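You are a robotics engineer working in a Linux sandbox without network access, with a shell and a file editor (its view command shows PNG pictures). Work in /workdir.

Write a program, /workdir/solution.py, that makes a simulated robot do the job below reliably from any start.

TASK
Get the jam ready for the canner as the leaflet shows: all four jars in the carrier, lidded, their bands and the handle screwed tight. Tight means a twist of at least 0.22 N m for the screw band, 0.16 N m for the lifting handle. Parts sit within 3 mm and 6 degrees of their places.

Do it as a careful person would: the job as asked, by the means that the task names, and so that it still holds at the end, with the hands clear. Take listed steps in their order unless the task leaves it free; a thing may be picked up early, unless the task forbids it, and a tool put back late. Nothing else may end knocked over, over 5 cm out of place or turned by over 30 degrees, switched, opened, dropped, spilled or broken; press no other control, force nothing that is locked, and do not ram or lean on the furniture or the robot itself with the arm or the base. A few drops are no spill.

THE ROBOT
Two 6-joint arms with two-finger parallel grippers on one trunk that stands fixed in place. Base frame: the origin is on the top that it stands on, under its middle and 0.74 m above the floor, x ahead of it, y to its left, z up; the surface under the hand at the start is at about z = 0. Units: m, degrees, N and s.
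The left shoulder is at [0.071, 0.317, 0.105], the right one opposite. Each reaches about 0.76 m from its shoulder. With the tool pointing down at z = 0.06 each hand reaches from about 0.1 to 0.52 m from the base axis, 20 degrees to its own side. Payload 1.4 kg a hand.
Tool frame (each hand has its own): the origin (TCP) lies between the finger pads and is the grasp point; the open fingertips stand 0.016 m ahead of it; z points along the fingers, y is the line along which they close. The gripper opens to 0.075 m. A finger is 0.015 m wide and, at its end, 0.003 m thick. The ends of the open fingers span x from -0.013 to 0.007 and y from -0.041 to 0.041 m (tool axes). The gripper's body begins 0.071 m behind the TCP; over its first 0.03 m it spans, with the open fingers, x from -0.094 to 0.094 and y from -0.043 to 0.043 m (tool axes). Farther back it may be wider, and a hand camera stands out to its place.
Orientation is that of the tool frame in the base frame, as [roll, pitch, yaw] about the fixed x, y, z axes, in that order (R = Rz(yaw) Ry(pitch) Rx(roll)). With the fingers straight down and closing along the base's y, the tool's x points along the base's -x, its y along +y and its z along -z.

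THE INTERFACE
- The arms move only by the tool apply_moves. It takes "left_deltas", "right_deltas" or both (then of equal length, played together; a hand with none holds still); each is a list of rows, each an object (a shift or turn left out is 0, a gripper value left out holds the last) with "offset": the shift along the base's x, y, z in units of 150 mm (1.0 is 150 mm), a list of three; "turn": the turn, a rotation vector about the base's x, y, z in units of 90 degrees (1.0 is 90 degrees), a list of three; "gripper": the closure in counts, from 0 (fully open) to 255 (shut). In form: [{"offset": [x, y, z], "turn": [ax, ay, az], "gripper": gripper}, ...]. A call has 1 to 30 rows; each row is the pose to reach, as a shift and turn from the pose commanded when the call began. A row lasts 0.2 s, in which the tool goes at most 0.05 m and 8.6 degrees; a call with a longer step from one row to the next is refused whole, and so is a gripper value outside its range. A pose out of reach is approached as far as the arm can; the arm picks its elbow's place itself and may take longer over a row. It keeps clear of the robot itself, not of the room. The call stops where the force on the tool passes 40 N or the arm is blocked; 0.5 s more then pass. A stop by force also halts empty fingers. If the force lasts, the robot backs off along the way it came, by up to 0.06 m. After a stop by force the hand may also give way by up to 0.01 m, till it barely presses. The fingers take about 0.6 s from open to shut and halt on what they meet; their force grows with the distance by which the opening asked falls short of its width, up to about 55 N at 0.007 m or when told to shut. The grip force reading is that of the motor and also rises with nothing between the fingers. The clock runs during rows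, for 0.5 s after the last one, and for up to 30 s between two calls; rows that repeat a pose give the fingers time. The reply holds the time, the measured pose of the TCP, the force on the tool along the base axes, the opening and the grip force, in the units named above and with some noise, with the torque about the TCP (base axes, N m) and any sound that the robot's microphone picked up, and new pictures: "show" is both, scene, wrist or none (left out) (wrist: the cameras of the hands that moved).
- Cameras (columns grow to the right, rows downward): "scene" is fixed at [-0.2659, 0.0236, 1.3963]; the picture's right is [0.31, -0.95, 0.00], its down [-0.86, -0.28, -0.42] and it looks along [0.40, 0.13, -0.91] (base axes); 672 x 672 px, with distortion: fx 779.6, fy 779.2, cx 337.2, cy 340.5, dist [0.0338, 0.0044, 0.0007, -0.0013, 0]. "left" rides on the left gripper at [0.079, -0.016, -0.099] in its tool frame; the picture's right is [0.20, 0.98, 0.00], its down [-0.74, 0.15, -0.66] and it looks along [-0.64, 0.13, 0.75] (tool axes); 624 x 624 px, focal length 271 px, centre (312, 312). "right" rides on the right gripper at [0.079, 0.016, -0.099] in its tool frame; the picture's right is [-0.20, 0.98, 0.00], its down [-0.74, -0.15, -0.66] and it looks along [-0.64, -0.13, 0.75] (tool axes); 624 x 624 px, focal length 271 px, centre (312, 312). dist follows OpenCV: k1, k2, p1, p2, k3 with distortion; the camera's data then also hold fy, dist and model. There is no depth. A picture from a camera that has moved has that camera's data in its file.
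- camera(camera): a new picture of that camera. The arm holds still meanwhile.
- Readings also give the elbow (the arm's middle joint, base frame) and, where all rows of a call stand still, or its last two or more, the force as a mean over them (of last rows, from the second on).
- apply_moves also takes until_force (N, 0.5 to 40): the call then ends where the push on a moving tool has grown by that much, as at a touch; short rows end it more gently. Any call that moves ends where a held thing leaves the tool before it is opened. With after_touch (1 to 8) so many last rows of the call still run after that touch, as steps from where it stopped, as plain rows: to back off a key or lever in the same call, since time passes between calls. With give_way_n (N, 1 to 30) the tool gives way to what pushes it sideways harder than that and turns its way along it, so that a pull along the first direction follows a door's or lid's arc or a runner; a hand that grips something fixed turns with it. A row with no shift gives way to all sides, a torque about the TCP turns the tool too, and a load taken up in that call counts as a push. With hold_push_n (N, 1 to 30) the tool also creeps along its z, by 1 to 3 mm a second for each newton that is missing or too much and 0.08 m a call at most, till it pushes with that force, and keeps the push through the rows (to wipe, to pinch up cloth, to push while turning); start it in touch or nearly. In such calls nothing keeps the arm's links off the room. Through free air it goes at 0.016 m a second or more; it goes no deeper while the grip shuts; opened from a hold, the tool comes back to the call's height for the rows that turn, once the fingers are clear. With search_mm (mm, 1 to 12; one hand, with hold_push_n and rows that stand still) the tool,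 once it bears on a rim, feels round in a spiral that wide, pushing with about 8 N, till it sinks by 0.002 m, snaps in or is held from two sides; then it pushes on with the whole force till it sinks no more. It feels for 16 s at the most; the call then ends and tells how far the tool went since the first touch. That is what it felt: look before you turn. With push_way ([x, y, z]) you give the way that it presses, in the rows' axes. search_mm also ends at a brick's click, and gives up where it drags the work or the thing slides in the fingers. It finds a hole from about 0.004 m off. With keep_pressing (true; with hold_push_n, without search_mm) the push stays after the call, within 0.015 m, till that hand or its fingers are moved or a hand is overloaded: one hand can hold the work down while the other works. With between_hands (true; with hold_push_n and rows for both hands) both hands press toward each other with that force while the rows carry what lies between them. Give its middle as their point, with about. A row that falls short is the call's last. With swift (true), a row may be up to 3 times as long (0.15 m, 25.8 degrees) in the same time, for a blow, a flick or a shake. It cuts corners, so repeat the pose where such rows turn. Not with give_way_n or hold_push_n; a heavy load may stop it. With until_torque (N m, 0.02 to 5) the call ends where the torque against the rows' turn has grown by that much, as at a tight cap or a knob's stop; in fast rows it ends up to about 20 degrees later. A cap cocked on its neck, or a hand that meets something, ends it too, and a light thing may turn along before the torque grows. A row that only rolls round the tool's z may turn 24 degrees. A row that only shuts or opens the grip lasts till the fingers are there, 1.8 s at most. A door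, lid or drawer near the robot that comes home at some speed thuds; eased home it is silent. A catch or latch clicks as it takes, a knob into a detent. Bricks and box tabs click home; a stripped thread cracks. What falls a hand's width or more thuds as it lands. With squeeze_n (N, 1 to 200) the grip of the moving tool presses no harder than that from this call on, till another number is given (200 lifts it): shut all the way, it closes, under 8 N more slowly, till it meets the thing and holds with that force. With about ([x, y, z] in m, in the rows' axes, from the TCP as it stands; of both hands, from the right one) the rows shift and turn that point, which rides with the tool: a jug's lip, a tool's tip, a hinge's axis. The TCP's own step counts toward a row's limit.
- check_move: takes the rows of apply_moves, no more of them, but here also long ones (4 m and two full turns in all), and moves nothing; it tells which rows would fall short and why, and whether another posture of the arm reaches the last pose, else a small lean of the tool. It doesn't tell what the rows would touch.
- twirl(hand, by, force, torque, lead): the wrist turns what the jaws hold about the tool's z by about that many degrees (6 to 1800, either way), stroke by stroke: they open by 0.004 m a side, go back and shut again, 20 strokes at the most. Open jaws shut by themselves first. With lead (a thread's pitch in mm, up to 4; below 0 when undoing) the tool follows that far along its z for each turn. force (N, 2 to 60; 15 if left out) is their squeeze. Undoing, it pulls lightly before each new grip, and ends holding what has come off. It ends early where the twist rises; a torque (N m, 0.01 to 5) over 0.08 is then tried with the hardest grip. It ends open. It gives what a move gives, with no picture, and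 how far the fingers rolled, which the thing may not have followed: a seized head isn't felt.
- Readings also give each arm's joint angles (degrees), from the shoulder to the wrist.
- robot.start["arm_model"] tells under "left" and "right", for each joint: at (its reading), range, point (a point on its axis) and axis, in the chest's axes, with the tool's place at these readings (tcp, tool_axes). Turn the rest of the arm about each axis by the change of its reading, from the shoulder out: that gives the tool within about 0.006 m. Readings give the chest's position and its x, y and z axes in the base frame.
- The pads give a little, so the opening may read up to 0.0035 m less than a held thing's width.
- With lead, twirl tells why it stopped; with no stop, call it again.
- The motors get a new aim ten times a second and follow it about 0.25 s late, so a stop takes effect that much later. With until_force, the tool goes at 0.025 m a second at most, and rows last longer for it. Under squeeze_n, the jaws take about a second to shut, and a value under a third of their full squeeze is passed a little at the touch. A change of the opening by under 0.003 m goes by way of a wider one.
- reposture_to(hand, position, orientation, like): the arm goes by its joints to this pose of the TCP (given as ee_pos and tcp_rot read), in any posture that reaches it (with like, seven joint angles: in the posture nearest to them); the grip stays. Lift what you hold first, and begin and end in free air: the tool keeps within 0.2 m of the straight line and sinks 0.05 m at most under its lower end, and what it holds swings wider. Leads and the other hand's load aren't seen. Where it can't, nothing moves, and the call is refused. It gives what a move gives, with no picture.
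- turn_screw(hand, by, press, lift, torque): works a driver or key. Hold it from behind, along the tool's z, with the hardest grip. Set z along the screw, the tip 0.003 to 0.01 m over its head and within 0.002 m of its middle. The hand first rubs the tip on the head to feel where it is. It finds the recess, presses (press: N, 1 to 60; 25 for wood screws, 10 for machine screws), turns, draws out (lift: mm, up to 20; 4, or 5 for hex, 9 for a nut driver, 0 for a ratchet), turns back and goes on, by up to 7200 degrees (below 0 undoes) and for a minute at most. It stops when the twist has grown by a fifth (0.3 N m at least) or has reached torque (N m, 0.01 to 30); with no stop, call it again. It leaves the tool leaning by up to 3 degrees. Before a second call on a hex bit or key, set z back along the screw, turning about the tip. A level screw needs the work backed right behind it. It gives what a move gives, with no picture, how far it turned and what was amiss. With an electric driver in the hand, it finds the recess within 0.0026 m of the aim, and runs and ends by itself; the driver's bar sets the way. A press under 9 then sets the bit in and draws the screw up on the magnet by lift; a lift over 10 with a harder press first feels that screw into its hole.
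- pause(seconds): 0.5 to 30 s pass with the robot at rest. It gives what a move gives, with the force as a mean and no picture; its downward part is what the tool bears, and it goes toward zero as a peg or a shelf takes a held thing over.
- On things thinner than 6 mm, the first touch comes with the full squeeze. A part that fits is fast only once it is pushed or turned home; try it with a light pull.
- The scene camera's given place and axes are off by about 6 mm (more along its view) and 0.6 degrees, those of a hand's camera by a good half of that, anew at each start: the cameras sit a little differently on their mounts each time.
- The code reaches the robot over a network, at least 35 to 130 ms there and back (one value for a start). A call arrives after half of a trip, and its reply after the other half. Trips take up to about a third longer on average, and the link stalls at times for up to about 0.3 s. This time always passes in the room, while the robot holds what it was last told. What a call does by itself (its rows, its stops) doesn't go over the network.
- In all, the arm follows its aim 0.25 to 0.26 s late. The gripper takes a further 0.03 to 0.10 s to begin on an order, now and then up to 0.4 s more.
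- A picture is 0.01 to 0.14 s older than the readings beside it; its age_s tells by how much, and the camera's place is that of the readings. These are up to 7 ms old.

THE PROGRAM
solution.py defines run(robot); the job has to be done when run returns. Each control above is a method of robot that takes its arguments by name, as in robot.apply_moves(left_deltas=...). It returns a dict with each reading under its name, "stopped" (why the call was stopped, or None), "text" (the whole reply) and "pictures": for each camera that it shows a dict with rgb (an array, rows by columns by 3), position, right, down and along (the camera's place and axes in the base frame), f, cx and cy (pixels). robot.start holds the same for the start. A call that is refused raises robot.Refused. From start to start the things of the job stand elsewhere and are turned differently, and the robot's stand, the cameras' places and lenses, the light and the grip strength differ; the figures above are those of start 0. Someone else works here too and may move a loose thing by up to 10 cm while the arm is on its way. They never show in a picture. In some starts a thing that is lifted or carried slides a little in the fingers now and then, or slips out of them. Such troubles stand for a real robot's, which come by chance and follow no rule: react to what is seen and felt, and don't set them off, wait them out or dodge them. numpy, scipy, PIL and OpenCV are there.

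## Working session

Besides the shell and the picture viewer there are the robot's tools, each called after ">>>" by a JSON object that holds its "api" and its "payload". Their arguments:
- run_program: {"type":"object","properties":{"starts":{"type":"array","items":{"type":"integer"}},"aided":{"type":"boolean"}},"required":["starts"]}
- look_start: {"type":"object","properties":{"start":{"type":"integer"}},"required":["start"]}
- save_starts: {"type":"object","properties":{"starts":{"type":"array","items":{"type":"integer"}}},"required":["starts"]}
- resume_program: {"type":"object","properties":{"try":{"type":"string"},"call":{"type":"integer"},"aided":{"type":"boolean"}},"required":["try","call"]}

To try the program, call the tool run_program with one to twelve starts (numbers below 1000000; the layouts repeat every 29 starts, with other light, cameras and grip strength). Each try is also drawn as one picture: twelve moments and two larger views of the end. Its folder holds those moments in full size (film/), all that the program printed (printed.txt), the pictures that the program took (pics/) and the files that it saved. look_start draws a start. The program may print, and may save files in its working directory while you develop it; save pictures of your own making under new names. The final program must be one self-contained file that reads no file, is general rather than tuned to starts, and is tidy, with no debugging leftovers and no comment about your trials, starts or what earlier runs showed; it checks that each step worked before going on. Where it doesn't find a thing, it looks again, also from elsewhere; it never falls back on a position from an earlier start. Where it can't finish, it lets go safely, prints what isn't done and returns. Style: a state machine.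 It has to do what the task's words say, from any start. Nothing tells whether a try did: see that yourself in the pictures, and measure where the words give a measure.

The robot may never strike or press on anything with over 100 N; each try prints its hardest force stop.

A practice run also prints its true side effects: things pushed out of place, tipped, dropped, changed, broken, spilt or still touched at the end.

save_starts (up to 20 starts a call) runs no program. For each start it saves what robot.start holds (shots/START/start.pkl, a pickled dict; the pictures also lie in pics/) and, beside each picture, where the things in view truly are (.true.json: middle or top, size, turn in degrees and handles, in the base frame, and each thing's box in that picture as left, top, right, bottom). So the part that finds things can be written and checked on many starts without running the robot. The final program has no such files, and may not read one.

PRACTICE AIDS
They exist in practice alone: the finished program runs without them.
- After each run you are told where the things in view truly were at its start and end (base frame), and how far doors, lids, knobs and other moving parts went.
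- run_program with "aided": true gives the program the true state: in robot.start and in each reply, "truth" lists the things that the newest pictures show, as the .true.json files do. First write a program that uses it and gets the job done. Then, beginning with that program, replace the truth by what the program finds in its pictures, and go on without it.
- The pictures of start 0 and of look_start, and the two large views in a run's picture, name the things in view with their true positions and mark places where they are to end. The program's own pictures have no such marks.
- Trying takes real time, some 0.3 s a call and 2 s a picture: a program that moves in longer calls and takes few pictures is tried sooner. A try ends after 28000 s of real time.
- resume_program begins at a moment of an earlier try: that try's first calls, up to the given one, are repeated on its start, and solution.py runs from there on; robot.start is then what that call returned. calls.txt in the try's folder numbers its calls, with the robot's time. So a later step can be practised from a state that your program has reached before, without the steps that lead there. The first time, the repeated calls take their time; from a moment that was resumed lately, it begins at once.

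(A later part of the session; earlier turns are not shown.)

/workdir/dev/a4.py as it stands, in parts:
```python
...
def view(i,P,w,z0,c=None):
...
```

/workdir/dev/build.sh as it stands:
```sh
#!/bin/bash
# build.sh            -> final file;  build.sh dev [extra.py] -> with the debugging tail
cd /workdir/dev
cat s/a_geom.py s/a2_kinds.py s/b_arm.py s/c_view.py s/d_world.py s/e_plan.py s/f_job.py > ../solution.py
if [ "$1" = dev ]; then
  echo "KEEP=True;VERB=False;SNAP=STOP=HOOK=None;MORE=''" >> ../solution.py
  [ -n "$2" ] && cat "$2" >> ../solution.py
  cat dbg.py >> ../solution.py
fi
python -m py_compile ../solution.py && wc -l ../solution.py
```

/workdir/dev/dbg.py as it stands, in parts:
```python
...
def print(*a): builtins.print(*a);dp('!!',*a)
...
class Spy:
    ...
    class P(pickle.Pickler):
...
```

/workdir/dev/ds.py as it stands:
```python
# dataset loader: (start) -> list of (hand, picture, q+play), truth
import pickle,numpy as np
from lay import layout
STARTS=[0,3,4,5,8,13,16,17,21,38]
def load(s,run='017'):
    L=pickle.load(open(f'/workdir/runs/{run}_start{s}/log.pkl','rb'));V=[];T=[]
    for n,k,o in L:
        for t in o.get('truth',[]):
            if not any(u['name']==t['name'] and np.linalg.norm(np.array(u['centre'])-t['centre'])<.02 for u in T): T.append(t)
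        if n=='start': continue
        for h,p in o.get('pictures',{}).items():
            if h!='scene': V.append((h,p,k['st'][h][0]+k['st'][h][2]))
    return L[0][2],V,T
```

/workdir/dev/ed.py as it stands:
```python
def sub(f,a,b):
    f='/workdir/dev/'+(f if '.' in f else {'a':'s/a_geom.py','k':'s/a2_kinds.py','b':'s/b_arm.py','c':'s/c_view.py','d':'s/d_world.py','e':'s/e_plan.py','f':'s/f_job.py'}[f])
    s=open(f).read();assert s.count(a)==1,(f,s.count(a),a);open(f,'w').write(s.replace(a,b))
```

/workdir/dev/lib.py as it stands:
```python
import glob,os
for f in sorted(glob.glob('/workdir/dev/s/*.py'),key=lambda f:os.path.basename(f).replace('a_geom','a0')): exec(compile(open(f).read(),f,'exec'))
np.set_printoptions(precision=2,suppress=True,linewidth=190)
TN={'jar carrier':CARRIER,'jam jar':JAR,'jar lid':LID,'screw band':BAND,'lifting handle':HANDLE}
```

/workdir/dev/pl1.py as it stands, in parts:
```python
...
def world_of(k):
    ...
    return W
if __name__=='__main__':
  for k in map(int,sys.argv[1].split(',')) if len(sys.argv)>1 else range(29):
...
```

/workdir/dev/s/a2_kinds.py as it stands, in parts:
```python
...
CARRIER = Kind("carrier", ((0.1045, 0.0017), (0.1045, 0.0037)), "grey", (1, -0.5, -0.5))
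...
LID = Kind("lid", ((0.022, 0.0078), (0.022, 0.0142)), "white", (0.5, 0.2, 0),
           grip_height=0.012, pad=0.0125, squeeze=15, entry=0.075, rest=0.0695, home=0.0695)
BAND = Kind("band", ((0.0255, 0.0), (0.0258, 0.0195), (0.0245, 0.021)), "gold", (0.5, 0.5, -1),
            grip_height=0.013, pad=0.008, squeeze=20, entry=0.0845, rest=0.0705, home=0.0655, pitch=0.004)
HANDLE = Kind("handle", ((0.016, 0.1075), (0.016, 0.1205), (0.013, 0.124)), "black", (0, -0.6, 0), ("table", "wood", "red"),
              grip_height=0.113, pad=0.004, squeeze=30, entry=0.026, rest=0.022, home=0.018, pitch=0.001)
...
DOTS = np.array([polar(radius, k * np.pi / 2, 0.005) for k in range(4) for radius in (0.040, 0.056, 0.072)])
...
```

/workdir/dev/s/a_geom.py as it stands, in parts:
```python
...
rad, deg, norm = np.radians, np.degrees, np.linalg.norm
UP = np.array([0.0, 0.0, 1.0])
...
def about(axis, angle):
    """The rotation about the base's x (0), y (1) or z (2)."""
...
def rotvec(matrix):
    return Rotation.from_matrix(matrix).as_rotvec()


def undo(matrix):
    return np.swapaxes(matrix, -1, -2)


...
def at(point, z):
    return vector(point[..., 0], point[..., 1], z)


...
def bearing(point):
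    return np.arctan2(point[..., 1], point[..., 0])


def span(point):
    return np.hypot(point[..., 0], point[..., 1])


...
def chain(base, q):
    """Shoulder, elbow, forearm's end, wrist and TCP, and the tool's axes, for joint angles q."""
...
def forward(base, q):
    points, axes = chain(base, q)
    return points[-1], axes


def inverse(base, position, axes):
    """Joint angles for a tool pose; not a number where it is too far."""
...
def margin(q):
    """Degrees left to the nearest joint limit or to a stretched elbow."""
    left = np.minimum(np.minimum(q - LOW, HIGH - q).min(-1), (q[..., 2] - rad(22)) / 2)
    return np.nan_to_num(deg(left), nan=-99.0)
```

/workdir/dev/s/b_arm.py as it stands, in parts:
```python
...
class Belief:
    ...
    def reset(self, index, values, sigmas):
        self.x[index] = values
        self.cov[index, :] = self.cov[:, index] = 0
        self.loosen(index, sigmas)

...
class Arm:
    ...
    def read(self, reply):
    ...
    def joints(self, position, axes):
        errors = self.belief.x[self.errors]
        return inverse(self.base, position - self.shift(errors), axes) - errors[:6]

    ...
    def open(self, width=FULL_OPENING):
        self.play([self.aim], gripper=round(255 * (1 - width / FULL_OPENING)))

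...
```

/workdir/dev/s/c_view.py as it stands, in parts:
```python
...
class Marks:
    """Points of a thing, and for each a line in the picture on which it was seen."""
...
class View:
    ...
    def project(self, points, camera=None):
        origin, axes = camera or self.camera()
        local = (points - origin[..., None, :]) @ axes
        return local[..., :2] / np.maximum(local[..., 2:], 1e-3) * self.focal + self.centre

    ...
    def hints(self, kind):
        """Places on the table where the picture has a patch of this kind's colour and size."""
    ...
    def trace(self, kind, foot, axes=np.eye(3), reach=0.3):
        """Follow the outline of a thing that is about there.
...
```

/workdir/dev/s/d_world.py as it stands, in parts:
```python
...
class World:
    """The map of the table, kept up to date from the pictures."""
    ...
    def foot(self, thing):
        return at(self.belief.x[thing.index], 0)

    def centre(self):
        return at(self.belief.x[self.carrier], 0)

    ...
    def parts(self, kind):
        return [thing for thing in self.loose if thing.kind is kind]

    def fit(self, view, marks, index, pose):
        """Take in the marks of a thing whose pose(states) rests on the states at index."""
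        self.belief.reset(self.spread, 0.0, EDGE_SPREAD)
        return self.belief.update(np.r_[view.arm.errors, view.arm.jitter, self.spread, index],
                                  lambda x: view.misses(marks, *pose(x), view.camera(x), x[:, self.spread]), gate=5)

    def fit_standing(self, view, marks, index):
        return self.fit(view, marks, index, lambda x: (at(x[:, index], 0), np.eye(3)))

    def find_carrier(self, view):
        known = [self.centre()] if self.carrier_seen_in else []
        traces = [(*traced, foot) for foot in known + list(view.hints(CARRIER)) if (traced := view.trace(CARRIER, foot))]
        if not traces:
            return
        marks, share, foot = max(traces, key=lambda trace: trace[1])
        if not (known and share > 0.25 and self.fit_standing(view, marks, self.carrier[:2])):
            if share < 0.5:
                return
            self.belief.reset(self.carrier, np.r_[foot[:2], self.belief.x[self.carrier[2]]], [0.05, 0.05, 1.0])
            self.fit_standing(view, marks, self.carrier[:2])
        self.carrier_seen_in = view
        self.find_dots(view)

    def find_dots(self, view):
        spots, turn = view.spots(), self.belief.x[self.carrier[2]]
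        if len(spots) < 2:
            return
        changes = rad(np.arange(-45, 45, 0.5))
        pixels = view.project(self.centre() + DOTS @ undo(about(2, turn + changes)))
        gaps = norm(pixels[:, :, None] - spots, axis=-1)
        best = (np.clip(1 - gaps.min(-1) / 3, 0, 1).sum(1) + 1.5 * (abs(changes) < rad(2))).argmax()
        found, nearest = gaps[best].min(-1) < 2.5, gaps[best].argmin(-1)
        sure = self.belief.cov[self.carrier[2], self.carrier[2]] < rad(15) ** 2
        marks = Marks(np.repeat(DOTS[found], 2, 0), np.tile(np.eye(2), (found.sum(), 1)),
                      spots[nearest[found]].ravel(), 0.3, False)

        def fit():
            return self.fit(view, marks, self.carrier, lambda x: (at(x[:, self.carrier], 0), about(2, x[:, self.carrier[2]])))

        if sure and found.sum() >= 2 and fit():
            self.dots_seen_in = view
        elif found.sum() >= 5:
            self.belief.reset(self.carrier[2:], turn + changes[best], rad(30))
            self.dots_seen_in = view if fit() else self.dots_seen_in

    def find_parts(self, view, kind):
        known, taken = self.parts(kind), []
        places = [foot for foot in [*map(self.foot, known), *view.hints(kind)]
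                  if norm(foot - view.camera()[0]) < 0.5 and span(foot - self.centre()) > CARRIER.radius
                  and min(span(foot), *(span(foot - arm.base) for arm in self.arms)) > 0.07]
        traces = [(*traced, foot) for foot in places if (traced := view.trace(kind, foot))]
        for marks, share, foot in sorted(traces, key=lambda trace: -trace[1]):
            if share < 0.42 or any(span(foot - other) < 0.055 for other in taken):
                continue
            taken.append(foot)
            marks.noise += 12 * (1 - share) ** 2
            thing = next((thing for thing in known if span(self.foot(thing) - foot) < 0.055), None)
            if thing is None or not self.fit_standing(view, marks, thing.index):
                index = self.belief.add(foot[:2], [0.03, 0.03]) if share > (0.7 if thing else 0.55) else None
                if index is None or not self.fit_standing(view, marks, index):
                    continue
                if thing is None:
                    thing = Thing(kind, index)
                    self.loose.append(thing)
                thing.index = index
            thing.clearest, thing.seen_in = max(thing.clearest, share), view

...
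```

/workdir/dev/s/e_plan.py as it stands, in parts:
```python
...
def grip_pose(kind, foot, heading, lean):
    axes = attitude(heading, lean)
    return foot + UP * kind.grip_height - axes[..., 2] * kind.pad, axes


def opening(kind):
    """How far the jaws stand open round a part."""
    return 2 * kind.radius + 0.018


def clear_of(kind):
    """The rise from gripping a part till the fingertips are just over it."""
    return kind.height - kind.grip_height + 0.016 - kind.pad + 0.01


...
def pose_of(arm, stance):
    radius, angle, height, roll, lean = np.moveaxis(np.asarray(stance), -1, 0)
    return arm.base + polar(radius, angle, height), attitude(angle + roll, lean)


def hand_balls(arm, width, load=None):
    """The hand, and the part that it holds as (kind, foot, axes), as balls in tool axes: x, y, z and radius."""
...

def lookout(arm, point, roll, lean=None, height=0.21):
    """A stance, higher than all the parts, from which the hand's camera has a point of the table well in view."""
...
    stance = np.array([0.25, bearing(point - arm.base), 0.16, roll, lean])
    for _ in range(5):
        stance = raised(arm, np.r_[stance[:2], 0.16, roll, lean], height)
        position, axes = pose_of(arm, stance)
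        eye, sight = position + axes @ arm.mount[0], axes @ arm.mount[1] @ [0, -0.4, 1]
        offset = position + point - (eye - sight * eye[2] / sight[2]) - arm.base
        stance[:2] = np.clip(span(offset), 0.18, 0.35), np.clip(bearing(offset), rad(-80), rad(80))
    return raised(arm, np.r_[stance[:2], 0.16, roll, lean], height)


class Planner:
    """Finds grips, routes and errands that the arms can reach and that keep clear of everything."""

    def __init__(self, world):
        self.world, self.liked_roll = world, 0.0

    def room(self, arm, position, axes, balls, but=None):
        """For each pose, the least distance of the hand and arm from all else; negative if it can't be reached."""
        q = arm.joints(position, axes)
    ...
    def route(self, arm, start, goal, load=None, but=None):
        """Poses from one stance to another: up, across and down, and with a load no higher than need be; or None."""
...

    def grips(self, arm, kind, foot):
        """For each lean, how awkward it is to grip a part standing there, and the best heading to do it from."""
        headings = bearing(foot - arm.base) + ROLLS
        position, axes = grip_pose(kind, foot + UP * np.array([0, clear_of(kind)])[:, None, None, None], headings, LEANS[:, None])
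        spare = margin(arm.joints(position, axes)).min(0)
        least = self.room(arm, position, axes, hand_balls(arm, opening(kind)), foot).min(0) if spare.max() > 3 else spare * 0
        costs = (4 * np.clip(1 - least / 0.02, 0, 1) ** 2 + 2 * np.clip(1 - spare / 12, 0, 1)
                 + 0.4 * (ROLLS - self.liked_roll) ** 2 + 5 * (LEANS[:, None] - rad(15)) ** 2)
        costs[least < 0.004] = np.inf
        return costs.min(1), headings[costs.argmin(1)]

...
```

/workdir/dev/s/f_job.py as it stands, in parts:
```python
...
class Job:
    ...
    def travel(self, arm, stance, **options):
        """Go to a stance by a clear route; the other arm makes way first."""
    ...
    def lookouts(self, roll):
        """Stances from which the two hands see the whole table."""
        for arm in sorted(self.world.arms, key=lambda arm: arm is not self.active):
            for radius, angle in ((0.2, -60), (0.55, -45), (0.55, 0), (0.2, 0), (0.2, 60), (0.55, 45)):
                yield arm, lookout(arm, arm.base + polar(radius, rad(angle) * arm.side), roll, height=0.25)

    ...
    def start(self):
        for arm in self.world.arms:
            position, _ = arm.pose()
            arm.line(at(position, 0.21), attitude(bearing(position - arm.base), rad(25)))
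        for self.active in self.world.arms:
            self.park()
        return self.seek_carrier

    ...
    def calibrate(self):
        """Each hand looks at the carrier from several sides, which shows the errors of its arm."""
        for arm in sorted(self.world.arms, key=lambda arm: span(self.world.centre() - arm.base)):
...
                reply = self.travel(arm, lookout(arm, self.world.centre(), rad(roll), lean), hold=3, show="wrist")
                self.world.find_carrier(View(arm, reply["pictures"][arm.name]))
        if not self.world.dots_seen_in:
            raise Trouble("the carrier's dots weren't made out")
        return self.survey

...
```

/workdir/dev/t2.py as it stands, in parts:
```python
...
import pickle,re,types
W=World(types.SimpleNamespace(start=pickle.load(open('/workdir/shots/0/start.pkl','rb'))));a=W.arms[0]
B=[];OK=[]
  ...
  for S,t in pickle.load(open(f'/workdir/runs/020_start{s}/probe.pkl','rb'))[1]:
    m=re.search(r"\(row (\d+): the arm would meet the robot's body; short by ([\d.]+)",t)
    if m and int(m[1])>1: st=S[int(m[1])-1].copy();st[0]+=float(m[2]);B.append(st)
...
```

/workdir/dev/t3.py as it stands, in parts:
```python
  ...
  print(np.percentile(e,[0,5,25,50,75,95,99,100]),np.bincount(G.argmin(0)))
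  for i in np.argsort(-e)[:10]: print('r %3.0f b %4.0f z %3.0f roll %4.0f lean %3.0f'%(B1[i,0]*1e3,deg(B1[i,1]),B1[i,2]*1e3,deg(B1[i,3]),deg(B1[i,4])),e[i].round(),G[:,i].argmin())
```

View /tmp/m0.png

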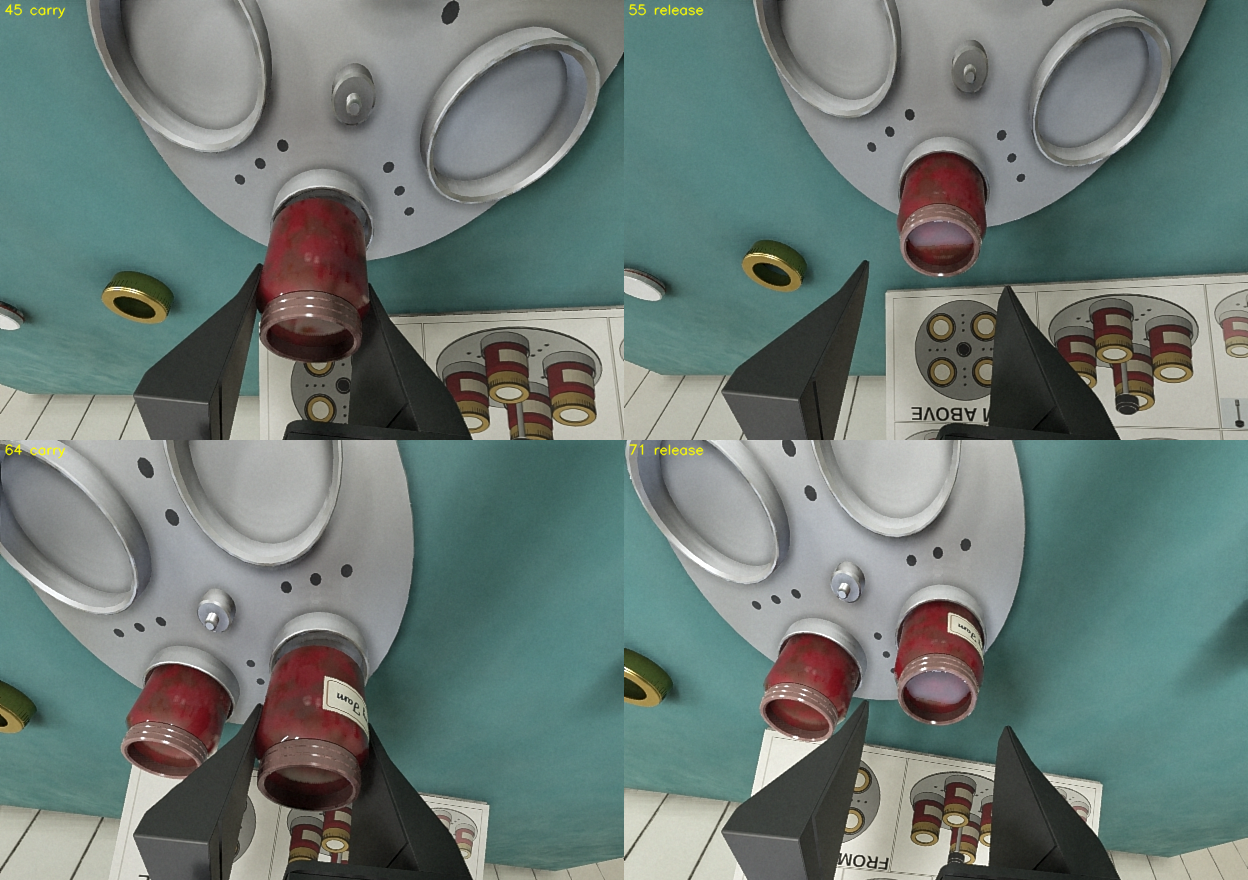

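```bash
cd /workdir/dev; cat > t5.py <<'E'
exec(open('pl1.py').read().split("if __name__")[0])
for k,kind,p,ai in ((4,BAND,(.16,-.32),1),(13,LID,(.13,.23),0),(19,LID,(.14,-.37),1)):
    W=world_of(k);P=Planner(W);a=W.arms[ai];t=min(W.parts(kind),key=lambda t:span(W.foot(t)-[*p,0]));W.loose=[x for x in W.loose if x is t or x.kind in(BAND,HANDLE)]
    f=W.foot(t);print(k,f,span(f-a.base),deg(bearing(f-a.base)))
    for lean in (-45,-35,-24,-12,0):
        hs=bearing(f-a.base)+rad(np.arange(-100,101,20))
        pos,ax=grip_pose(kind,f+UP*np.array([0,clear_of(kind)])[:,None,None],hs,rad(lean))
        print(lean,(P.room(a,pos,ax,hand_balls(a,opening(kind)),f).min(0)*1e3).round(),margin(a.joints(pos,ax)).min(0).round())
E
python t5.py
```

```text
4 [ 0.16 -0.32  0.  ] 0.10507616285342743 -8.207216411918154
-45 [-22. -10.  -7.   2.  14.  13.   8.   2.  -7. -10. -22.] [19. 16. 13. 10.  8.  8.  8. 10. 13. 16. 19.]
-35 [-26. -11.  -7.   2.  12.   3.  -2.  -2.  -7. -11. -26.] [19. 18. 16. 14. 12. 12. 12. 14. 16. 18. 19.]
-24 [-30. -14.  -6.   2.  -7. -12. -13. -12. -12. -14. -30.] [19. 19. 18. 17. 17. 16. 17. 17. 18. 19. 19.]
-12 [-29. -23. -10.  -7. -21. -21. -22. -21. -19. -23. -29.] [18. 20. 21. 21. 21. 21. 21. 21. 21. 20. 18.]
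0 [-23. -29. -21. -19. -35. -35. -35. -35. -21. -29. -23.] [17. 20. 22. 23. 24. 24. 24. 23. 22. 20. 17.]
13 [0.13 0.23 0.  ] 0.0990050503762308 -45.8184554616886
-45 [-30. -39. -24. -16. -16. -11.  -3.   0.  -8. -12. -23.] [20. 18. 15. 12. 10. 10. 10. 12. 15. 18. 20.]
-35 [-26. -28. -24. -16. -16. -11.  -3.  -0.  -8. -13. -26.] [21. 19. 18. 16. 14. 14. 14. 16. 18. 19. 21.]
-24 [-31. -24. -24. -16. -17. -12.  -9.  -0.  -8. -16. -31.] [20. 21. 20. 19. 19. 18. 19. 19. 20. 21. 20.]
-12 [-32. -25. -18. -18. -24. -20. -18. -11. -15. -25. -32.] [19. 21. 22. 22. 22. 22. 22. 22. 22. 21. 19.]
0 [-25. -31. -27. -32. -32. -32. -32. -25. -27. -31. -25.] [18. 21. 23. 24. 25. 25. 25. 24. 23. 21. 18.]
19 [ 0.14 -0.37  0.  ] 0.10870602559196063 -39.400660663479435
-45 [-31. -22.  -8.  -4.   0.   6.  13.   9. -12. -13. -14.] [21. 18. 14. 11.  9.  9.  9. 11. 14. 18. 21.]
-35 [-25. -21.  -8.  -4.  -0.   6.   2.   1.   1.  -3. -18.] [22. 20. 18. 15. 14. 13. 14. 15. 18. 20. 22.]
-24 [-22. -15.  -7.  -5.  -2.  -9.  -9.  -9.  -9.  -7. -22.] [22. 22. 21. 19. 19. 18. 19. 19. 21. 22. 22.]
-12 [-22. -16.  -7.  -5. -18. -18. -18. -18. -16. -16. -22.] [21. 22. 23. 23. 23. 23. 23. 23. 23. 22. 21.]
0 [-16. -22. -17. -15. -32. -32. -32. -32. -17. -22. -16.] [20. 22. 24. 25. 26. 26. 26. 25. 24. 22. 20.]
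```

```bash
cd /workdir/dev; cat > x.py <<'E'
def HOOK(job):
    def probe():
        a=job.world.arms[0];res=[];rng=np.random.default_rng(1+int(abs(job.robot.start['left_ee_pos'][0])*1e4))
        a.open(.064)
        p0,R0=forward(a.base,a.aim)
        for w in (0,):
          for i in range(700):
            st=np.array([0,rad(rng.uniform(-70,70)),rng.choice([.02,.02,.045,.07]),rad(rng.uniform(-70,70)),rad(rng.uniform(-50,10))])
            S=np.tile(st,(18,1));S[:,0]=np.linspace(.21,.04,18)
            P,R=pose_of(a,S);ok=margin(inverse(a.base,P,R))>1
            if not ok.any(): continue
            f=ok.argmax();n=f+np.cumprod(ok[f:]).sum();S=S[f:n]
            rows=[{'offset':((p-p0)/.15).tolist(),'turn':(rotvec(r@R0.T)/rad(90)).tolist()} for p,r in zip(P[f:n],R[f:n])]
            try: res.append((S,job.robot.r.check_move(left_deltas=rows)['text']))
            except Exception as e: res.append((S,'EXC '+str(e)))
        pickle.dump((a.width,res),open('probe.pkl','wb'))
    job.start=probe
E
./build.sh dev x.py
```

```text
1312 ../solution.py
```

>>> {"api": "run_program", "payload": {"starts": [0], "aided": true}}

```text
start 0: the program ran to its end; ended at 81 s after 701 calls; force stops 0; side effects: none; picture: runs/021_start0/film.png
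truly, at the start (base frame, m): jar carrier middle [0.398, 0.18, 0.013], turned 118.0 degrees; jam jar middle [0.167, 0.367, 0.035], turned -18.0 degrees; jar lid middle [0.543, -0.195, 0.008], turned 119.0 degrees; jam jar middle [0.156, 0.493, 0.035], turned -76.0 degrees; jar lid middle [0.178, -0.282, 0.008], turned -1.0 degrees; jam jar middle [0.329, 0.447, 0.035], turned -39.0 degrees; jar lid middle [0.155, 0.22, 0.008], turned 96.0 degrees; jam jar middle [0.451, 0.488, 0.035], turned 93.0 degrees; jar lid middle [0.194, 0.146, 0.008], turned -97.0 degrees; screw band middle [0.527, -0.013, 0.011], turned -105.0 degrees; screw band middle [0.239, -0.125, 0.011], turned 137.0 degrees; screw band middle [0.175, -0.025, 0.011], turned 152.0 degrees; screw band middle [0.307, -0.286, 0.011], turned 69.0 degrees; lifting handle middle [0.244, 0.437, 0.062], turned 107.0 degrees; handle holder middle [0.323, 0.59, 0.014], turned -90.0 degrees
truly, at the end (base frame, m): jar carrier middle [0.398, 0.18, 0.013], turned 118.0 degrees; jam jar middle [0.167, 0.367, 0.035], turned -18.0 degrees; jar lid middle [0.543, -0.195, 0.008], turned 119.0 degrees; jam jar middle [0.156, 0.493, 0.035], turned -76.0 degrees; jar lid middle [0.178, -0.282, 0.008], turned -1.0 degrees; jam jar middle [0.329, 0.447, 0.035], turned -39.0 degrees; jar lid middle [0.155, 0.22, 0.008], turned 96.0 degrees; jam jar middle [0.451, 0.488, 0.035], turned 93.0 degrees; jar lid middle [0.194, 0.146, 0.008], turned -97.0 degrees; screw band middle [0.527, -0.013, 0.011], turned -105.0 degrees; screw band middle [0.239, -0.125, 0.011], turned 137.0 degrees; screw band middle [0.175, -0.025, 0.011], turned 152.0 degrees; screw band middle [0.307, -0.286, 0.011], turned 69.0 degrees; lifting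 handle middle [0.244, 0.437, 0.062], turned 107.0 degrees; handle holder middle [0.323, 0.59, 0.014], turned -90.0 degrees
```

```bash
cd /workdir/dev; cat > t6.py <<'E'
exec(open('lib.py').read())
import pickle,re,types
from scipy.optimize import least_squares
W=World(types.SimpleNamespace(start=pickle.load(open('/workdir/shots/0/start.pkl','rb'))));a=W.arms[0]
sets=[]
for fs in (['020_start0','020_start19'],['021_start0']):
  B=[]
  for f in fs:
    w,res=pickle.load(open(f'/workdir/runs/{f}/probe.pkl','rb'))
    for S,t in res:
      m=re.search(r"\(row (\d+): the arm would meet the robot's body; short by ([\d.]+)",t)
      if m and int(m[1])>1: st=S[int(m[1])-1].copy();st[0]+=float(m[2]);B.append(st)
  B=np.array(B);balls=hand_balls(a,w);P,R=pose_of(a,B);h=P[:,None]+balls[:,:3]@undo(R);B=B[(span(h)-.065-balls[:,3]).min(1)>.035];sets.append((w,B));print(w,len(B))
def gap(p,w,S):
    balls=hand_balls(a,w).copy();balls[0]+=p[9:13];balls[1]+=p[13:17];balls[3:18,3]+=p[17];balls[3:18,1]*=1+p[18]*30
    P,R=pose_of(a,S);h=P[:,None]+balls[:,:3]@undo(R);d=h-a.base
    q=inverse(a.base,P,R);s,e=chain(a.base,q)[0][:2];y=about(2,q[:,0])[:,:,1]
    c=np.maximum(span(d)-p[0],d[...,2]-p[1])
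    b=np.max([abs(d[...,0]-p[5])-p[2],abs(d[...,1])-p[3],d[...,2]-p[4]],0)
    u=np.min([norm(h-(s+t*(e-s))[:,None],axis=-1) for t in (.2,.4,.6)],0)-p[6]
    m=np.min([norm(h-(s+t*y)[:,None],axis=-1) for t in (-p[8],0,p[8])],0)-p[7]
    G=np.array([c,b,u,m])-balls[:,3]
    return G.min(2),G.argmin(2)
def f(p): return np.r_[np.concatenate([gap(p,w,S)[0].min(0) for w,S in sets])*1e3,p[9:]*FREE]
for FREE in (1e5,300):
  best=None
  for t in range(5):
    p0=np.r_[np.array([.055,.1,.031,.115,.035,0.015,.035,.045,.02])*np.random.uniform(.85,1.15,9),np.zeros(10)]
    r=least_squares(f,p0,loss='soft_l1',f_scale=4,x_scale=.01,max_nfev=40)
    if best is None or r.cost<best.cost: best=r
  p=best.x;print(p*1e3)
  for w,B in sets:
    G,K=gap(p,w,B);e=G.min(0)*1e3;print(np.percentile(e,[0,5,25,50,75,95,99,100]),np.bincount(G.argmin(0)))
    for i in [*np.argsort(-e)[:5],*np.argsort(e)[:5]]: print('r %3.0f b %4.0f z %3.0f roll %4.0f lean %3.0f'%(B[i,0]*1e3,deg(B[i,1]),B[i,2]*1e3,deg(B[i,3]),deg(B[i,4])),e[i].round(),G[:,i].argmin(),hand_balls(a,w)[K[G[:,i].argmin(),i]]*1e3)
B=sets[1][1];B=B[B[:,2]<.03]
for lean in (-45,-35,-25,-15,-5):
    print(lean,[[int(x*1e3) for x in np.percentile(s,[0,100])] if len(s:=B[(abs(deg(B[:,4])-lean)<5)&(abs(deg(B[:,3])-roll)<10),0]) else None for roll in range(-60,61,20)])
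E
python t6.py
```

```text
0.0749 423
0.064 639
[  9.32 156.11   1.97 162.18  63.58  39.32  35.66  47.97  -0.     0.01  -0.02   0.     0.01  -0.    -0.    -0.    -0.    -0.07  -0.02]
[-23.77  -7.41  -1.7    0.03   2.8   10.44  16.46  20.23] [  0  77  42 304]
r 142 b   70 z  50 roll   39 lean -14 20.0 1 [ 7.   37.45 16.    0.  ]
r 154 b   88 z  50 roll   63 lean   9 20.0 1 [  7.4  -37.45 -18.8    0.  ]
r 156 b   88 z  50 roll -104 lean  21 19.0 1 [-26.   -37.45  -1.4    0.  ]
r 140 b  -26 z  50 roll  110 lean   3 17.0 3 [-43.    49.95 -71.     0.  ]
r 140 b  -22 z  50 roll  108 lean  -4 17.0 3 [-43.    49.95 -71.     0.  ]
r 113 b    7 z  20 roll   39 lean  18 -24.0 3 [ 20.  30. -86.  16.]
r 100 b  -49 z  20 roll   44 lean   1 -20.0 3 [ 20.  30. -86.  16.]
r  93 b  -70 z  20 roll   32 lean  -3 -18.0 3 [ 20.  30. -86.  16.]
r  91 b  -16 z  50 roll   33 lean   2 -17.0 3 [ 20.  30. -86.  16.]
r 127 b  -16 z  20 roll  -39 lean  27 -15.0 3 [ 20. -30. -86.  16.]
[-27.51 -10.66  -1.88  -0.27   1.71   7.3   11.16  22.58] [  0 230 141 268]
r 131 b   69 z  70 roll   24 lean -26 23.0 1 [ 7. 32. 16.  0.]
r 136 b   69 z  45 roll   31 lean -24 18.0 1 [ 7. 32. 16.  0.]
r 135 b   68 z  70 roll   37 lean -26 15.0 1 [ 7. 32. 16.  0.]
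r 129 b   67 z  20 roll   28 lean  -9 13.0 3 [ 79. -16. -99.  20.]
r 121 b   67 z  70 roll   10 lean -37 13.0 1 [-43.   32.  -18.8   0. ]
r  86 b   17 z  20 roll   32 lean  -1 -28.0 3 [ 20.  30. -86.  16.]
r  84 b    2 z  20 roll   34 lean  -3 -27.0 3 [ 20.  30. -86.  16.]
r  85 b   10 z  20 roll   35 lean  -3 -26.0 3 [ 20.  30. -86.  16.]
r  78 b  -10 z  20 roll   40 lean -10 -25.0 3 [ 20.  30. -86.  16.]
r  96 b  -31 z  45 roll   30 lean   9 -25.0 3 [ 20.  30. -86.  16.]
[ 28.81  96.84   4.41 117.77  55.31  35.    34.69  49.02  -0.     2.21  -3.18   4.73  -3.09  -2.22  -8.49  -1.69  -9.86 -26.88   4.06]
[-9.18 -4.49 -2.   -0.39  2.41 11.   15.7  35.97] [  0  67  40 316]
r 139 b   87 z  50 roll   39 lean  -6 36.0 1 [  7.   -37.45  16.     0.  ]
r 154 b   88 z  50 roll   63 lean   9 22.0 3 [  8.    62.45 -71.     0.  ]
r 151 b   83 z  50 roll   57 lean  11 21.0 3 [  8.    62.45 -71.     0.  ]
r 132 b   83 z  20 roll   34 lean -17 20.0 1 [  7.   -37.45  16.     0.  ]
r 140 b  -26 z  50 roll  110 lean   3 16.0 3 [-43.    49.95 -71.     0.  ]
r 110 b   63 z  90 roll  -40 lean  34 -9.0 3 [ 79. -16. -99.  20.]
r 152 b  -35 z  90 roll  -30 lean  25 -9.0 3 [ 79. -16. -99.  20.]
r 157 b   70 z  90 roll  -29 lean  25 -8.0 3 [ 79. -16. -99.  20.]
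r 157 b   52 z  90 roll  -28 lean  24 -7.0 3 [ 79. -16. -99.  20.]
r 161 b   72 z  50 roll  -30 lean  13 -7.0 3 [ 79. -16. -99.  20.]
[-9.74 -4.33 -2.15 -0.12  2.11  6.43 10.09 16.89] [  0 216 135 288]
r 114 b   68 z  70 roll   -4 lean -43 17.0 1 [-9.4 36.1 -1.4  0. ]
r 121 b   67 z  70 roll   10 lean -37 16.0 1 [-9. 32. 16.  0.]
r 131 b   69 z  70 roll   24 lean -26 16.0 1 [ 7. 32. 16.  0.]
r 112 b  -68 z  70 roll   13 lean -37 14.0 1 [ -9.4 -36.1  -1.4   0. ]
r 129 b   67 z  20 roll   28 lean  -9 12.0 1 [ 7. 32. 16.  0.]
r 130 b   13 z  20 roll  -41 lean   1 -10.0 3 [ 79. -16. -99.  20.]
r 125 b   29 z  45 roll  -41 lean  10 -9.0 3 [ 79. -16. -99.  20.]
r  82 b   27 z  70 roll  -34 lean -48 -8.0 2 [ 79. -16. -99.  20.]
r 129 b   49 z  20 roll  -42 lean  -1 -8.0 3 [ 79. -16. -99.  20.]
r 112 b   34 z  20 roll  -49 lean  -6 -7.0 3 [ 79. -16. -99.  20.]
-45 [[91, 128], [82, 96], [77, 119], [71, 95], [64, 105], [58, 92], [69, 121]]
-35 [[102, 134], [96, 107], [95, 105], [85, 106], [67, 115], [62, 134], [69, 124]]
-25 [[99, 136], [114, 126], [110, 126], [96, 128], [89, 91], [65, 130], [70, 147]]
-15 [[99, 140], [126, 137], [134, 143], [121, 143], [90, 112], [70, 134], [88, 118]]
-5 [[101, 117], [112, 151], [146, 162], [142, 164], [117, 129], [84, 135], [100, 127]]
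```

```bash
cd /workdir/dev; python - <<'E'
from ed import sub
sub('e','''(0.079, -0.016 * arm.side, -0.099, 0.02), (0.045, 0, -0.105, 0.02), (-0.044, 0, -0.14, 0.035)]''','''(0.08, -0.018 * arm.side, -0.096, 0.018), (0.045, -0.008 * arm.side, -0.106, 0.012), (-0.044, 0, -0.14, 0.035)]''')
sub('e','for x in (-0.08, -0.055, -0.03, -0.005, 0.02) for','for x in (-0.08, -0.056, -0.032, -0.008) for')
E
cat > t7.py <<'E'
exec(open('t6.py').read().split('def gap')[0])
def gap(p,w,S):
    balls=hand_balls(a,w)
    P,R=pose_of(a,S);h=P[:,None]+balls[:,:3]@undo(R);d=h-a.base
    q=inverse(a.base,P,R);s,e=chain(a.base,q)[0][:2]
    c=np.maximum(span(d)-p[0],d[...,2]-.105)
    b=np.max([d[...,0]-p[1],abs(d[...,1])-p[2],d[...,2]-p[3]],0)
    u=np.min([norm(h-(s+t*(e-s))[:,None],axis=-1) for t in (.25,.5)],0)-p[4]
    m=norm(h-s[:,None],axis=-1)-p[5]
    G=np.array([c,b,u,m])-balls[:,3]
    return G.min(2),G.argmin(2)
def f(p): return np.concatenate([gap(p,w,S)[0].min(0) for w,S in sets])*1e3
p=least_squares(f,[.05,.047,.115,.035,.036,.049],loss='soft_l1',f_scale=4,x_scale=.01).x;print(p*1e3)
for w,B in sets:
    G,K=gap(p,w,B);e=G.min(0)*1e3;print(np.percentile(e,[0,5,25,50,75,95,99,100]),np.bincount(G.argmin(0)))
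    for i in [*np.argsort(-e)[:9],*np.argsort(e)[:3]]: print('r %3.0f b %4.0f z %3.0f roll %4.0f lean %3.0f'%(B[i,0]*1e3,deg(B[i,1]),B[i,2]*1e3,deg(B[i,3]),deg(B[i,4])),e[i].round(),G[:,i].argmin(),hand_balls(a,w)[K[G[:,i].argmin(),i]]*1e3)
E
python t7.py
```

```text
0.0749 423
0.064 639
[ 35.92  37.18 102.38  70.79  35.64  49.  ]
[-30.67  -5.33  -1.84  -0.21   2.36   8.83  14.68  15.76] [  0  85  36 302]
r 140 b  -26 z  50 roll  110 lean   3 16.0 3 [-43.    49.95 -71.     0.  ]
r 140 b  -22 z  50 roll  108 lean  -4 16.0 3 [-43.    49.95 -71.     0.  ]
r 135 b  -24 z  50 roll -103 lean   3 15.0 3 [-34.6  -47.85 -53.6    0.  ]
r 139 b   14 z  20 roll  108 lean  11 15.0 3 [-43.    49.95 -71.     0.  ]
r 135 b   -8 z  20 roll  102 lean   4 15.0 3 [-43.    49.95 -71.     0.  ]
r 131 b  -30 z  20 roll  -84 lean  35 14.0 3 [-43.   -49.95 -71.     0.  ]
r 134 b   18 z  20 roll  -97 lean   7 14.0 3 [  8.   -62.45 -71.     0.  ]
r 131 b  -26 z  20 roll  -88 lean  31 14.0 3 [-43.   -49.95 -71.     0.  ]
r 132 b  -10 z  20 roll   96 lean  19 14.0 3 [-43.    49.95 -71.     0.  ]
r 138 b   60 z  20 roll  -52 lean  32 -31.0 1 [ 80. -18. -96.  18.]
r 174 b  -31 z  20 roll   17 lean  25 -17.0 1 [ 80. -18. -96.  18.]
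r 127 b  -16 z  20 roll  -39 lean  27 -13.0 1 [ 80. -18. -96.  18.]
[-17.39  -6.93  -2.14  -0.22   2.2    6.79   8.48  11.1 ] [  0 210 136 293]
r 108 b    3 z  20 roll  -54 lean -33 11.0 3 [ 80. -18. -96.  18.]
r 102 b   21 z  20 roll  -66 lean -34 10.0 3 [ 80. -18. -96.  18.]
r 114 b  -31 z  20 roll  -45 lean -28 9.0 3 [ 80. -18. -96.  18.]
r 106 b  -12 z  20 roll  -58 lean -31 9.0 3 [ 80. -18. -96.  18.]
r 104 b   48 z  20 roll  -53 lean -36 9.0 2 [ 80. -18. -96.  18.]
r 103 b  -64 z  45 roll   28 lean -22 9.0 1 [  7. -32.  16.   0.]
r 108 b  -26 z  20 roll  -61 lean -36 9.0 1 [  7.8 -52.8 -53.6   0. ]
r  98 b   19 z  20 roll  -68 lean -44 8.0 2 [ 80. -18. -96.  18.]
r 102 b   48 z  20 roll  -62 lean -32 8.0 3 [ 80. -18. -96.  18.]
r 105 b   56 z  20 roll   12 lean -49 -17.0 1 [ 7. 36. 16.  0.]
r  95 b   54 z  20 roll   -2 lean -40 -16.0 1 [ 7. 36. 16.  0.]
r 101 b   53 z  20 roll    8 lean -38 -16.0 1 [ 7. 36. 16.  0.]
```

```bash
cd /workdir/dev; python - <<'E'
from ed import sub
sub('e','''        column = np.maximum(span(hand - arm.base) - 0.074, hand[..., 2] - 0.135)
        plate = (abs(hand - arm.base - [0.014, 0, 0]) - [0.036, 0.118, 0.038]).max(-1)
        own = np.min([column, plate, *(norm(hand - link[..., None, :], axis=-1) - 0.046 for link in links[:2])], 0) - balls[:, 3]
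''','''        own = np.min([(abs(hand - arm.base) - [0.041, 0.107, 0.075]).max(-1),
                      *(norm(hand - point[..., None, :], axis=-1) - radius
                        for point, radius in zip((shoulder, *links), (0.053, 0.04, 0.04)))], 0) - balls[:, 3]
''')
sub('e','rad([-24, -12, 0,','rad([-34, -24, -12, 0,')
E
python t5.py; (python pl1.py 0,4,9,13,3 > /tmp/p1.txt & python pl1.py 19,20,22,25,28 > /tmp/p2.txt; wait); cat /tmp/p1.txt /tmp/p2.txt
```

```text
4 [ 0.16 -0.32  0.  ] 0.10507616285342743 -8.207216411918154
-45 [-17.   4.  20.  27.  27.  19.  13.  10.   9.   4. -17.] [19. 16. 13. 10.  8.  8.  8. 10. 13. 16. 19.]
-35 [-22.  -4.  14.  27.  19.   9.   3.   3.   8.  -4. -22.] [19. 18. 16. 14. 12. 12. 12. 14. 16. 18. 19.]
-24 [-22. -12.   6.  21.   7.  -4.  -9.  -7.   2. -12. -22.] [19. 19. 18. 17. 17. 16. 17. 17. 18. 19. 19.]
-12 [-18. -19.  -5.  11. -10. -28. -34. -21.  -5. -19. -18.] [18. 20. 21. 21. 21. 21. 21. 21. 21. 20. 18.]
0 [-14. -23. -16.   2. -20. -49. -53. -26. -16. -23. -14.] [17. 20. 22. 23. 24. 24. 24. 23. 22. 20. 17.]
13 [0.13 0.23 0.  ] 0.0990050503762308 -45.8184554616886
-45 [-38. -39. -21. -14.  -7.  -2.   6.  16.   2.   2. -15.] [20. 18. 15. 12. 10. 10. 10. 12. 15. 18. 20.]
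-35 [-37. -21. -19. -14.  -7.  -2.   6.  17.   9.  -2. -22.] [21. 19. 18. 16. 14. 14. 14. 16. 18. 19. 21.]
-24 [-36. -24. -16. -15. -11.  -5.   5.  17.   6. -12. -25.] [20. 21. 20. 19. 19. 18. 19. 19. 20. 21. 20.]
-12 [-34. -22. -15. -23. -34. -29. -12.   9.  -7. -22. -22.] [19. 21. 22. 22. 22. 22. 22. 22. 22. 21. 19.]
0 [-29. -28. -21. -26. -51. -47. -21.  -2. -21. -28. -20.] [18. 21. 23. 24. 25. 25. 25. 24. 23. 21. 18.]
19 [ 0.14 -0.37  0.  ] 0.10870602559196063 -39.400660663479435
-45 [-23. -13.  -9.   2.   9.  15.  18.  14. -12. -13. -13.] [21. 18. 14. 11.  9.  9.  9. 11. 14. 18. 21.]
-35 [-26. -14.  -8.   0.   9.  13.   7.   6.   4.   4. -14.] [22. 20. 18. 15. 14. 13. 14. 15. 18. 20. 22.]
-24 [-21. -13.  -6.  -1.   8.   2.  -4.  -2.   6.  -4. -16.] [22. 22. 21. 19. 19. 18. 19. 19. 21. 22. 22.]
-12 [-23. -14.  -4.  -3.  -6. -23. -28. -17.   2. -13. -14.] [21. 22. 23. 23. 23. 23. 23. 23. 23. 22. 21.]
0 [-15. -19. -12.  -5. -18. -46. -50. -24. -12. -19. -11.] [20. 22. 24. 25. 26. 26. 26. 25. 24. 22. 20.]
0 13  jL15 jL15 jL15 jL0 lL15 lR29 lL0 >R0 lL15 bL15/180 bL15/180 bL29/160 >R15 bL15/180 hL22/160 27s
4 13  jL15 jL15 jL15 jL8 lL15 lR15 lR22 lL35 bL15/180 bL15/180 >R-12 bL15/180 >L-24 bL15/180 hL22/160 32s
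9 13  jR15 jR15 jR15 jL29 lR15 lR15 lR15 lR-12 bR15/180 bR15/180 bR15/180 >R22 bR0/180 hR15/160 28s
13 13  jL15 jL15 jL15 jL22 lL15 lL15 >R15 lL15 lL-12 bL15/180 bL15/180 >R15 bL15/180 bL35/180 hL15/160 29s
3 13  jL15 jL15 jL15 jL15 lL15 lL15 lL15 lL22 bL22/180 bL22/180 >R15 bL15/180 >R8 bL15/180 hL22/160 31s
19 13  jR15 jR15 jR15 jR22 lR15 lR15 lR15 >R-24 lR15 bR15/180 bR15/180 bR15/180 bR15/180 hR22/160 30s
20 13  jL15 jL15 jL15 jL15 lL15 lR29 lL22 >R-12 lL15 bL15/180 bL15/180 >R15 bL15/180 >R15 bL15/180 hL15/160 26s
22 12  jL15 jL15 jL15 jL0 lL15 lL15 >R15 lL15 (unknown) bL15/180 bL29/160 >R15 bL15/180 >R0 bL15/180 hL22/140 23s
25 13  jL15 jL15 jL15 jL0 lL15 lL15 lL15 lL22 bL15/180 bL22/180 >R15 bL15/180 >R-12 bL15/180 hL22/160 28s
28 13  jL15 jL15 jL15 jL29 lL15 lL15 lL15 lL15 bL15/180 bL8/180 bL15/180 >L15 bL8/180 hL15/160 32s
```

```bash
cd /workdir/dev; cat > t8.py <<'E'
exec(open('pl1.py').read().split("if __name__")[0])
for k in range(29):
    W=world_of(k);W.loose=[];W.leaflet=None;P=Planner(W)
    for a in W.arms:
        cur=np.array([0.25, rad(65) * a.side, 0.24, 0, rad(25)])
        for roll, lean in ((0, None), (65, None), (0, rad(34)), (-65, None), (0, rad(9))):
            s=lookout(a,W.centre(),rad(roll),lean)
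            if P.route(a,cur,s) is None or margin(a.joints(*pose_of(a,s)))<3: print(k,a.name,roll,lean,s[[0,2]],deg(s[[1,3,4]]),P.room(a,*pose_of(a,np.array([cur,s])),hand_balls(a,.075))*1e3,margin(a.joints(*pose_of(a,s))))
            else: cur=s
E
python t8.py
```

```text
1 right -65 None [0.35 0.18] [ 80.   -65.    19.96] [ 32.93 -46.88] 4.159613349366367
3 right -65 None [0.35 0.19] [ 72.96 -65.    25.  ] [ 77.05 -22.45] 4.527444234205048
4 right -65 None [0.35 0.19] [ 79.33 -65.    25.  ] [ 41.14 -47.91] 4.527444234205048
6 right -65 None [0.35 0.19] [ 74.51 -65.    25.  ] [ 68.22 -29.7 ] 4.527444234205048
9 left 65 None [0.35 0.19] [-80.  65.  25.] [ 38.03 -49.48] 4.527444234205048
12 right -65 None [0.35 0.19] [ 73.07 -65.    25.  ] [ 70.77 -23.  ] 4.527444234205035
13 right -65 None [0.35 0.19] [ 74.76 -65.    25.  ] [ 59.76 -30.83] 4.527444234205048
16 left 65 None [0.35 0.19] [-77.15  65.    22.88] [ 62.25 -39.33] 4.218194044393687
17 right -65 None [0.34 0.18] [ 78.92 -65.    18.73] [ 44.17 -50.25] 4.117965319605077
19 left 65 None [0.35 0.19] [-78.02  65.    25.  ] [ 62.81 -43.96] 4.527444234205048
20 right -65 None [0.35 0.19] [ 77.75 -65.    25.  ] [ 51.74 -43.02] 4.527444234205048
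21 right -65 None [0.35 0.19] [ 71.58 -65.    25.  ] [ 80.29 -15.7 ] 4.527444234205048
27 right -65 None [0.35 0.19] [ 72.02 -65.    22.59] [ 73.63 -15.79] 4.086764429119512
28 right -65 None [0.35 0.19] [ 80. -65.  25.] [ 30.22 -49.48] 4.527444234205048
```

```bash
cd /workdir/dev; python - <<'E'
from ed import sub
s=open('s/e_plan.py').read()
i=s.index('def lookout(');j=s.index('class Planner')
open('s/e_plan.py','w').write(s[:i]+s[j:])
sub('e','''    def grips(self, arm, kind, foot):
''','''    def lookout(self, arm, point, roll, lean=None, height=0.21):
        """The free stance, higher than all the parts, from which the hand's camera has a point of the table best in view."""
        lean = np.interp(span(point - arm.base), [0.2, 0.5], rad([9, 25])) if lean is None else lean
        stances = np.array(list(product(np.linspace(0.17, 0.35, 7), rad(np.arange(-80, 81, 5)),
                                        np.linspace(0.165, height, 4), [roll], [lean])))
        position, axes = pose_of(arm, stances)
        way, sight = point - position - axes @ arm.mount[0], axes @ arm.mount[1] @ [0, -0.37, 0.93]
        costs = norm(way / norm(way, axis=1, keepdims=True) - sight, axis=1) - 4 * stances[:, 2]
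        return stances[(costs + 9 * (self.room(arm, position, axes, hand_balls(arm, arm.width)) < 0.025)).argmin()]

    def grips(self, arm, kind, foot):
''')
sub('f','yield arm, lookout(','yield arm, self.planner.lookout(')
sub('f','self.travel(arm, lookout(','self.travel(arm, self.planner.lookout(')
sub('d','''    def find_carrier(self, view):
        known =''','''    def find_carrier(self, view):
        if self.dots_seen_in and self.find_dots(view):
            self.carrier_seen_in = view
            return
        known =''')
s=open('s/d_world.py').read()
i=s.index('    def find_dots');j=s.index('    def find_parts')
print(s[i:j])
E
```

```text
    def find_dots(self, view):
        spots, turn = view.spots(), self.belief.x[self.carrier[2]]
        if len(spots) < 2:
            return
        changes = rad(np.arange(-45, 45, 0.5))
        pixels = view.project(self.centre() + DOTS @ undo(about(2, turn + changes)))
        gaps = norm(pixels[:, :, None] - spots, axis=-1)
        best = (np.clip(1 - gaps.min(-1) / 3, 0, 1).sum(1) + 1.5 * (abs(changes) < rad(2))).argmax()
        found, nearest = gaps[best].min(-1) < 2.5, gaps[best].argmin(-1)
        sure = self.belief.cov[self.carrier[2], self.carrier[2]] < rad(15) ** 2
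        marks = Marks(np.repeat(DOTS[found], 2, 0), np.tile(np.eye(2), (found.sum(), 1)),
                      spots[nearest[found]].ravel(), 0.3, False)

        def fit():
            return self.fit(view, marks, self.carrier, lambda x: (at(x[:, self.carrier], 0), about(2, x[:, self.carrier[2]])))

        if sure and found.sum() >= 2 and fit():
            self.dots_seen_in = view
        elif found.sum() >= 5:
            self.belief.reset(self.carrier[2:], turn + changes[best], rad(30))
            self.dots_seen_in = view if fit() else self.dots_seen_in
```

```bash
cd /workdir/dev; python - <<'E'
s=open('s/d_world.py').read()
i=s.index('    def find_carrier');j=s.index('    def find_parts')
s=s[:i]+'''    def find_carrier(self, view):
        """By its dots if they are about where they were; else by its outline first."""
        spots = view.spots()
        if self.dots_seen_in and self.fit_dots(view, self.match_dots(view, spots, np.zeros(1), 12)[0], 3):
            return
        known = [self.centre()] if self.carrier_seen_in else []
        traces = [(*traced, foot) for foot in known + list(view.hints(CARRIER)) if (traced := view.trace(CARRIER, foot))]
        if not traces:
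            return
        marks, share, foot = max(traces, key=lambda trace: trace[1])
        if not (known and share > 0.25 and self.fit_standing(view, marks, self.carrier[:2])):
            if share < 0.5:
                return
            self.belief.reset(self.carrier, np.r_[foot[:2], self.belief.x[self.carrier[2]]], [0.05, 0.05, 1.0])
            self.fit_standing(view, marks, self.carrier[:2])
            self.dots_seen_in = None
        self.carrier_seen_in = view
        marks, change = self.match_dots(view, spots, rad(np.arange(-45, 45, 0.5)), 3)
        if len(marks.points) >= 2 * 5:
            self.belief.reset(self.carrier[2:], self.belief.x[self.carrier[2]] + change, rad(30))
            self.fit_dots(view, marks, 5)

    def match_dots(self, view, spots, changes, reach):
        """Lay the pattern over the spots, turned by one of the changes and shifted by up to `reach` pixels."""
        pattern = self.centre() + DOTS @ undo(about(2, self.belief.x[self.carrier[2]] + changes))
        ways = np.vstack([spots, [-99, -99]]) - view.project(pattern)[:, :, None]
        trials = np.vstack([np.argwhere(norm(ways, axis=-1) < reach), [0, 0, -1]])
        gaps = norm(ways[trials[:, 0]] - ways[tuple(trials.T)][:, None, None], axis=-1)[..., :-1]
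        best = np.clip(1 - gaps.min(-1, initial=9) / 4, 0, 1).sum(1).argmax()
        dots, matches = np.nonzero(gaps[best] < 3)
        return (Marks(np.repeat(DOTS[dots], 2, 0), np.tile(np.eye(2), (len(dots), 1)), spots[matches].ravel(), 0.3, False),
                changes[trials[best, 0]])

    def fit_dots(self, view, marks, fewest):
        if len(marks.points) < 2 * fewest or not self.fit(
                view, marks, self.carrier, lambda x: (at(x[:, self.carrier], 0), about(2, x[:, self.carrier[2]]))):
            return False
        self.dots_seen_in = self.carrier_seen_in = view
        return True

'''+s[j:]
open('s/d_world.py','w').write(s)
E
sed -i 's/s=lookout(a/s=P.lookout(a/; s/margin(a.joints(\*pose_of(a,s)))<3/P.room(a,*pose_of(a,s),hand_balls(a,.075))<.02/' t8.py; python t8.py;  echo "VERB=True" > x.py; ./build.sh dev x.py
```

```text
1297 ../solution.py
```

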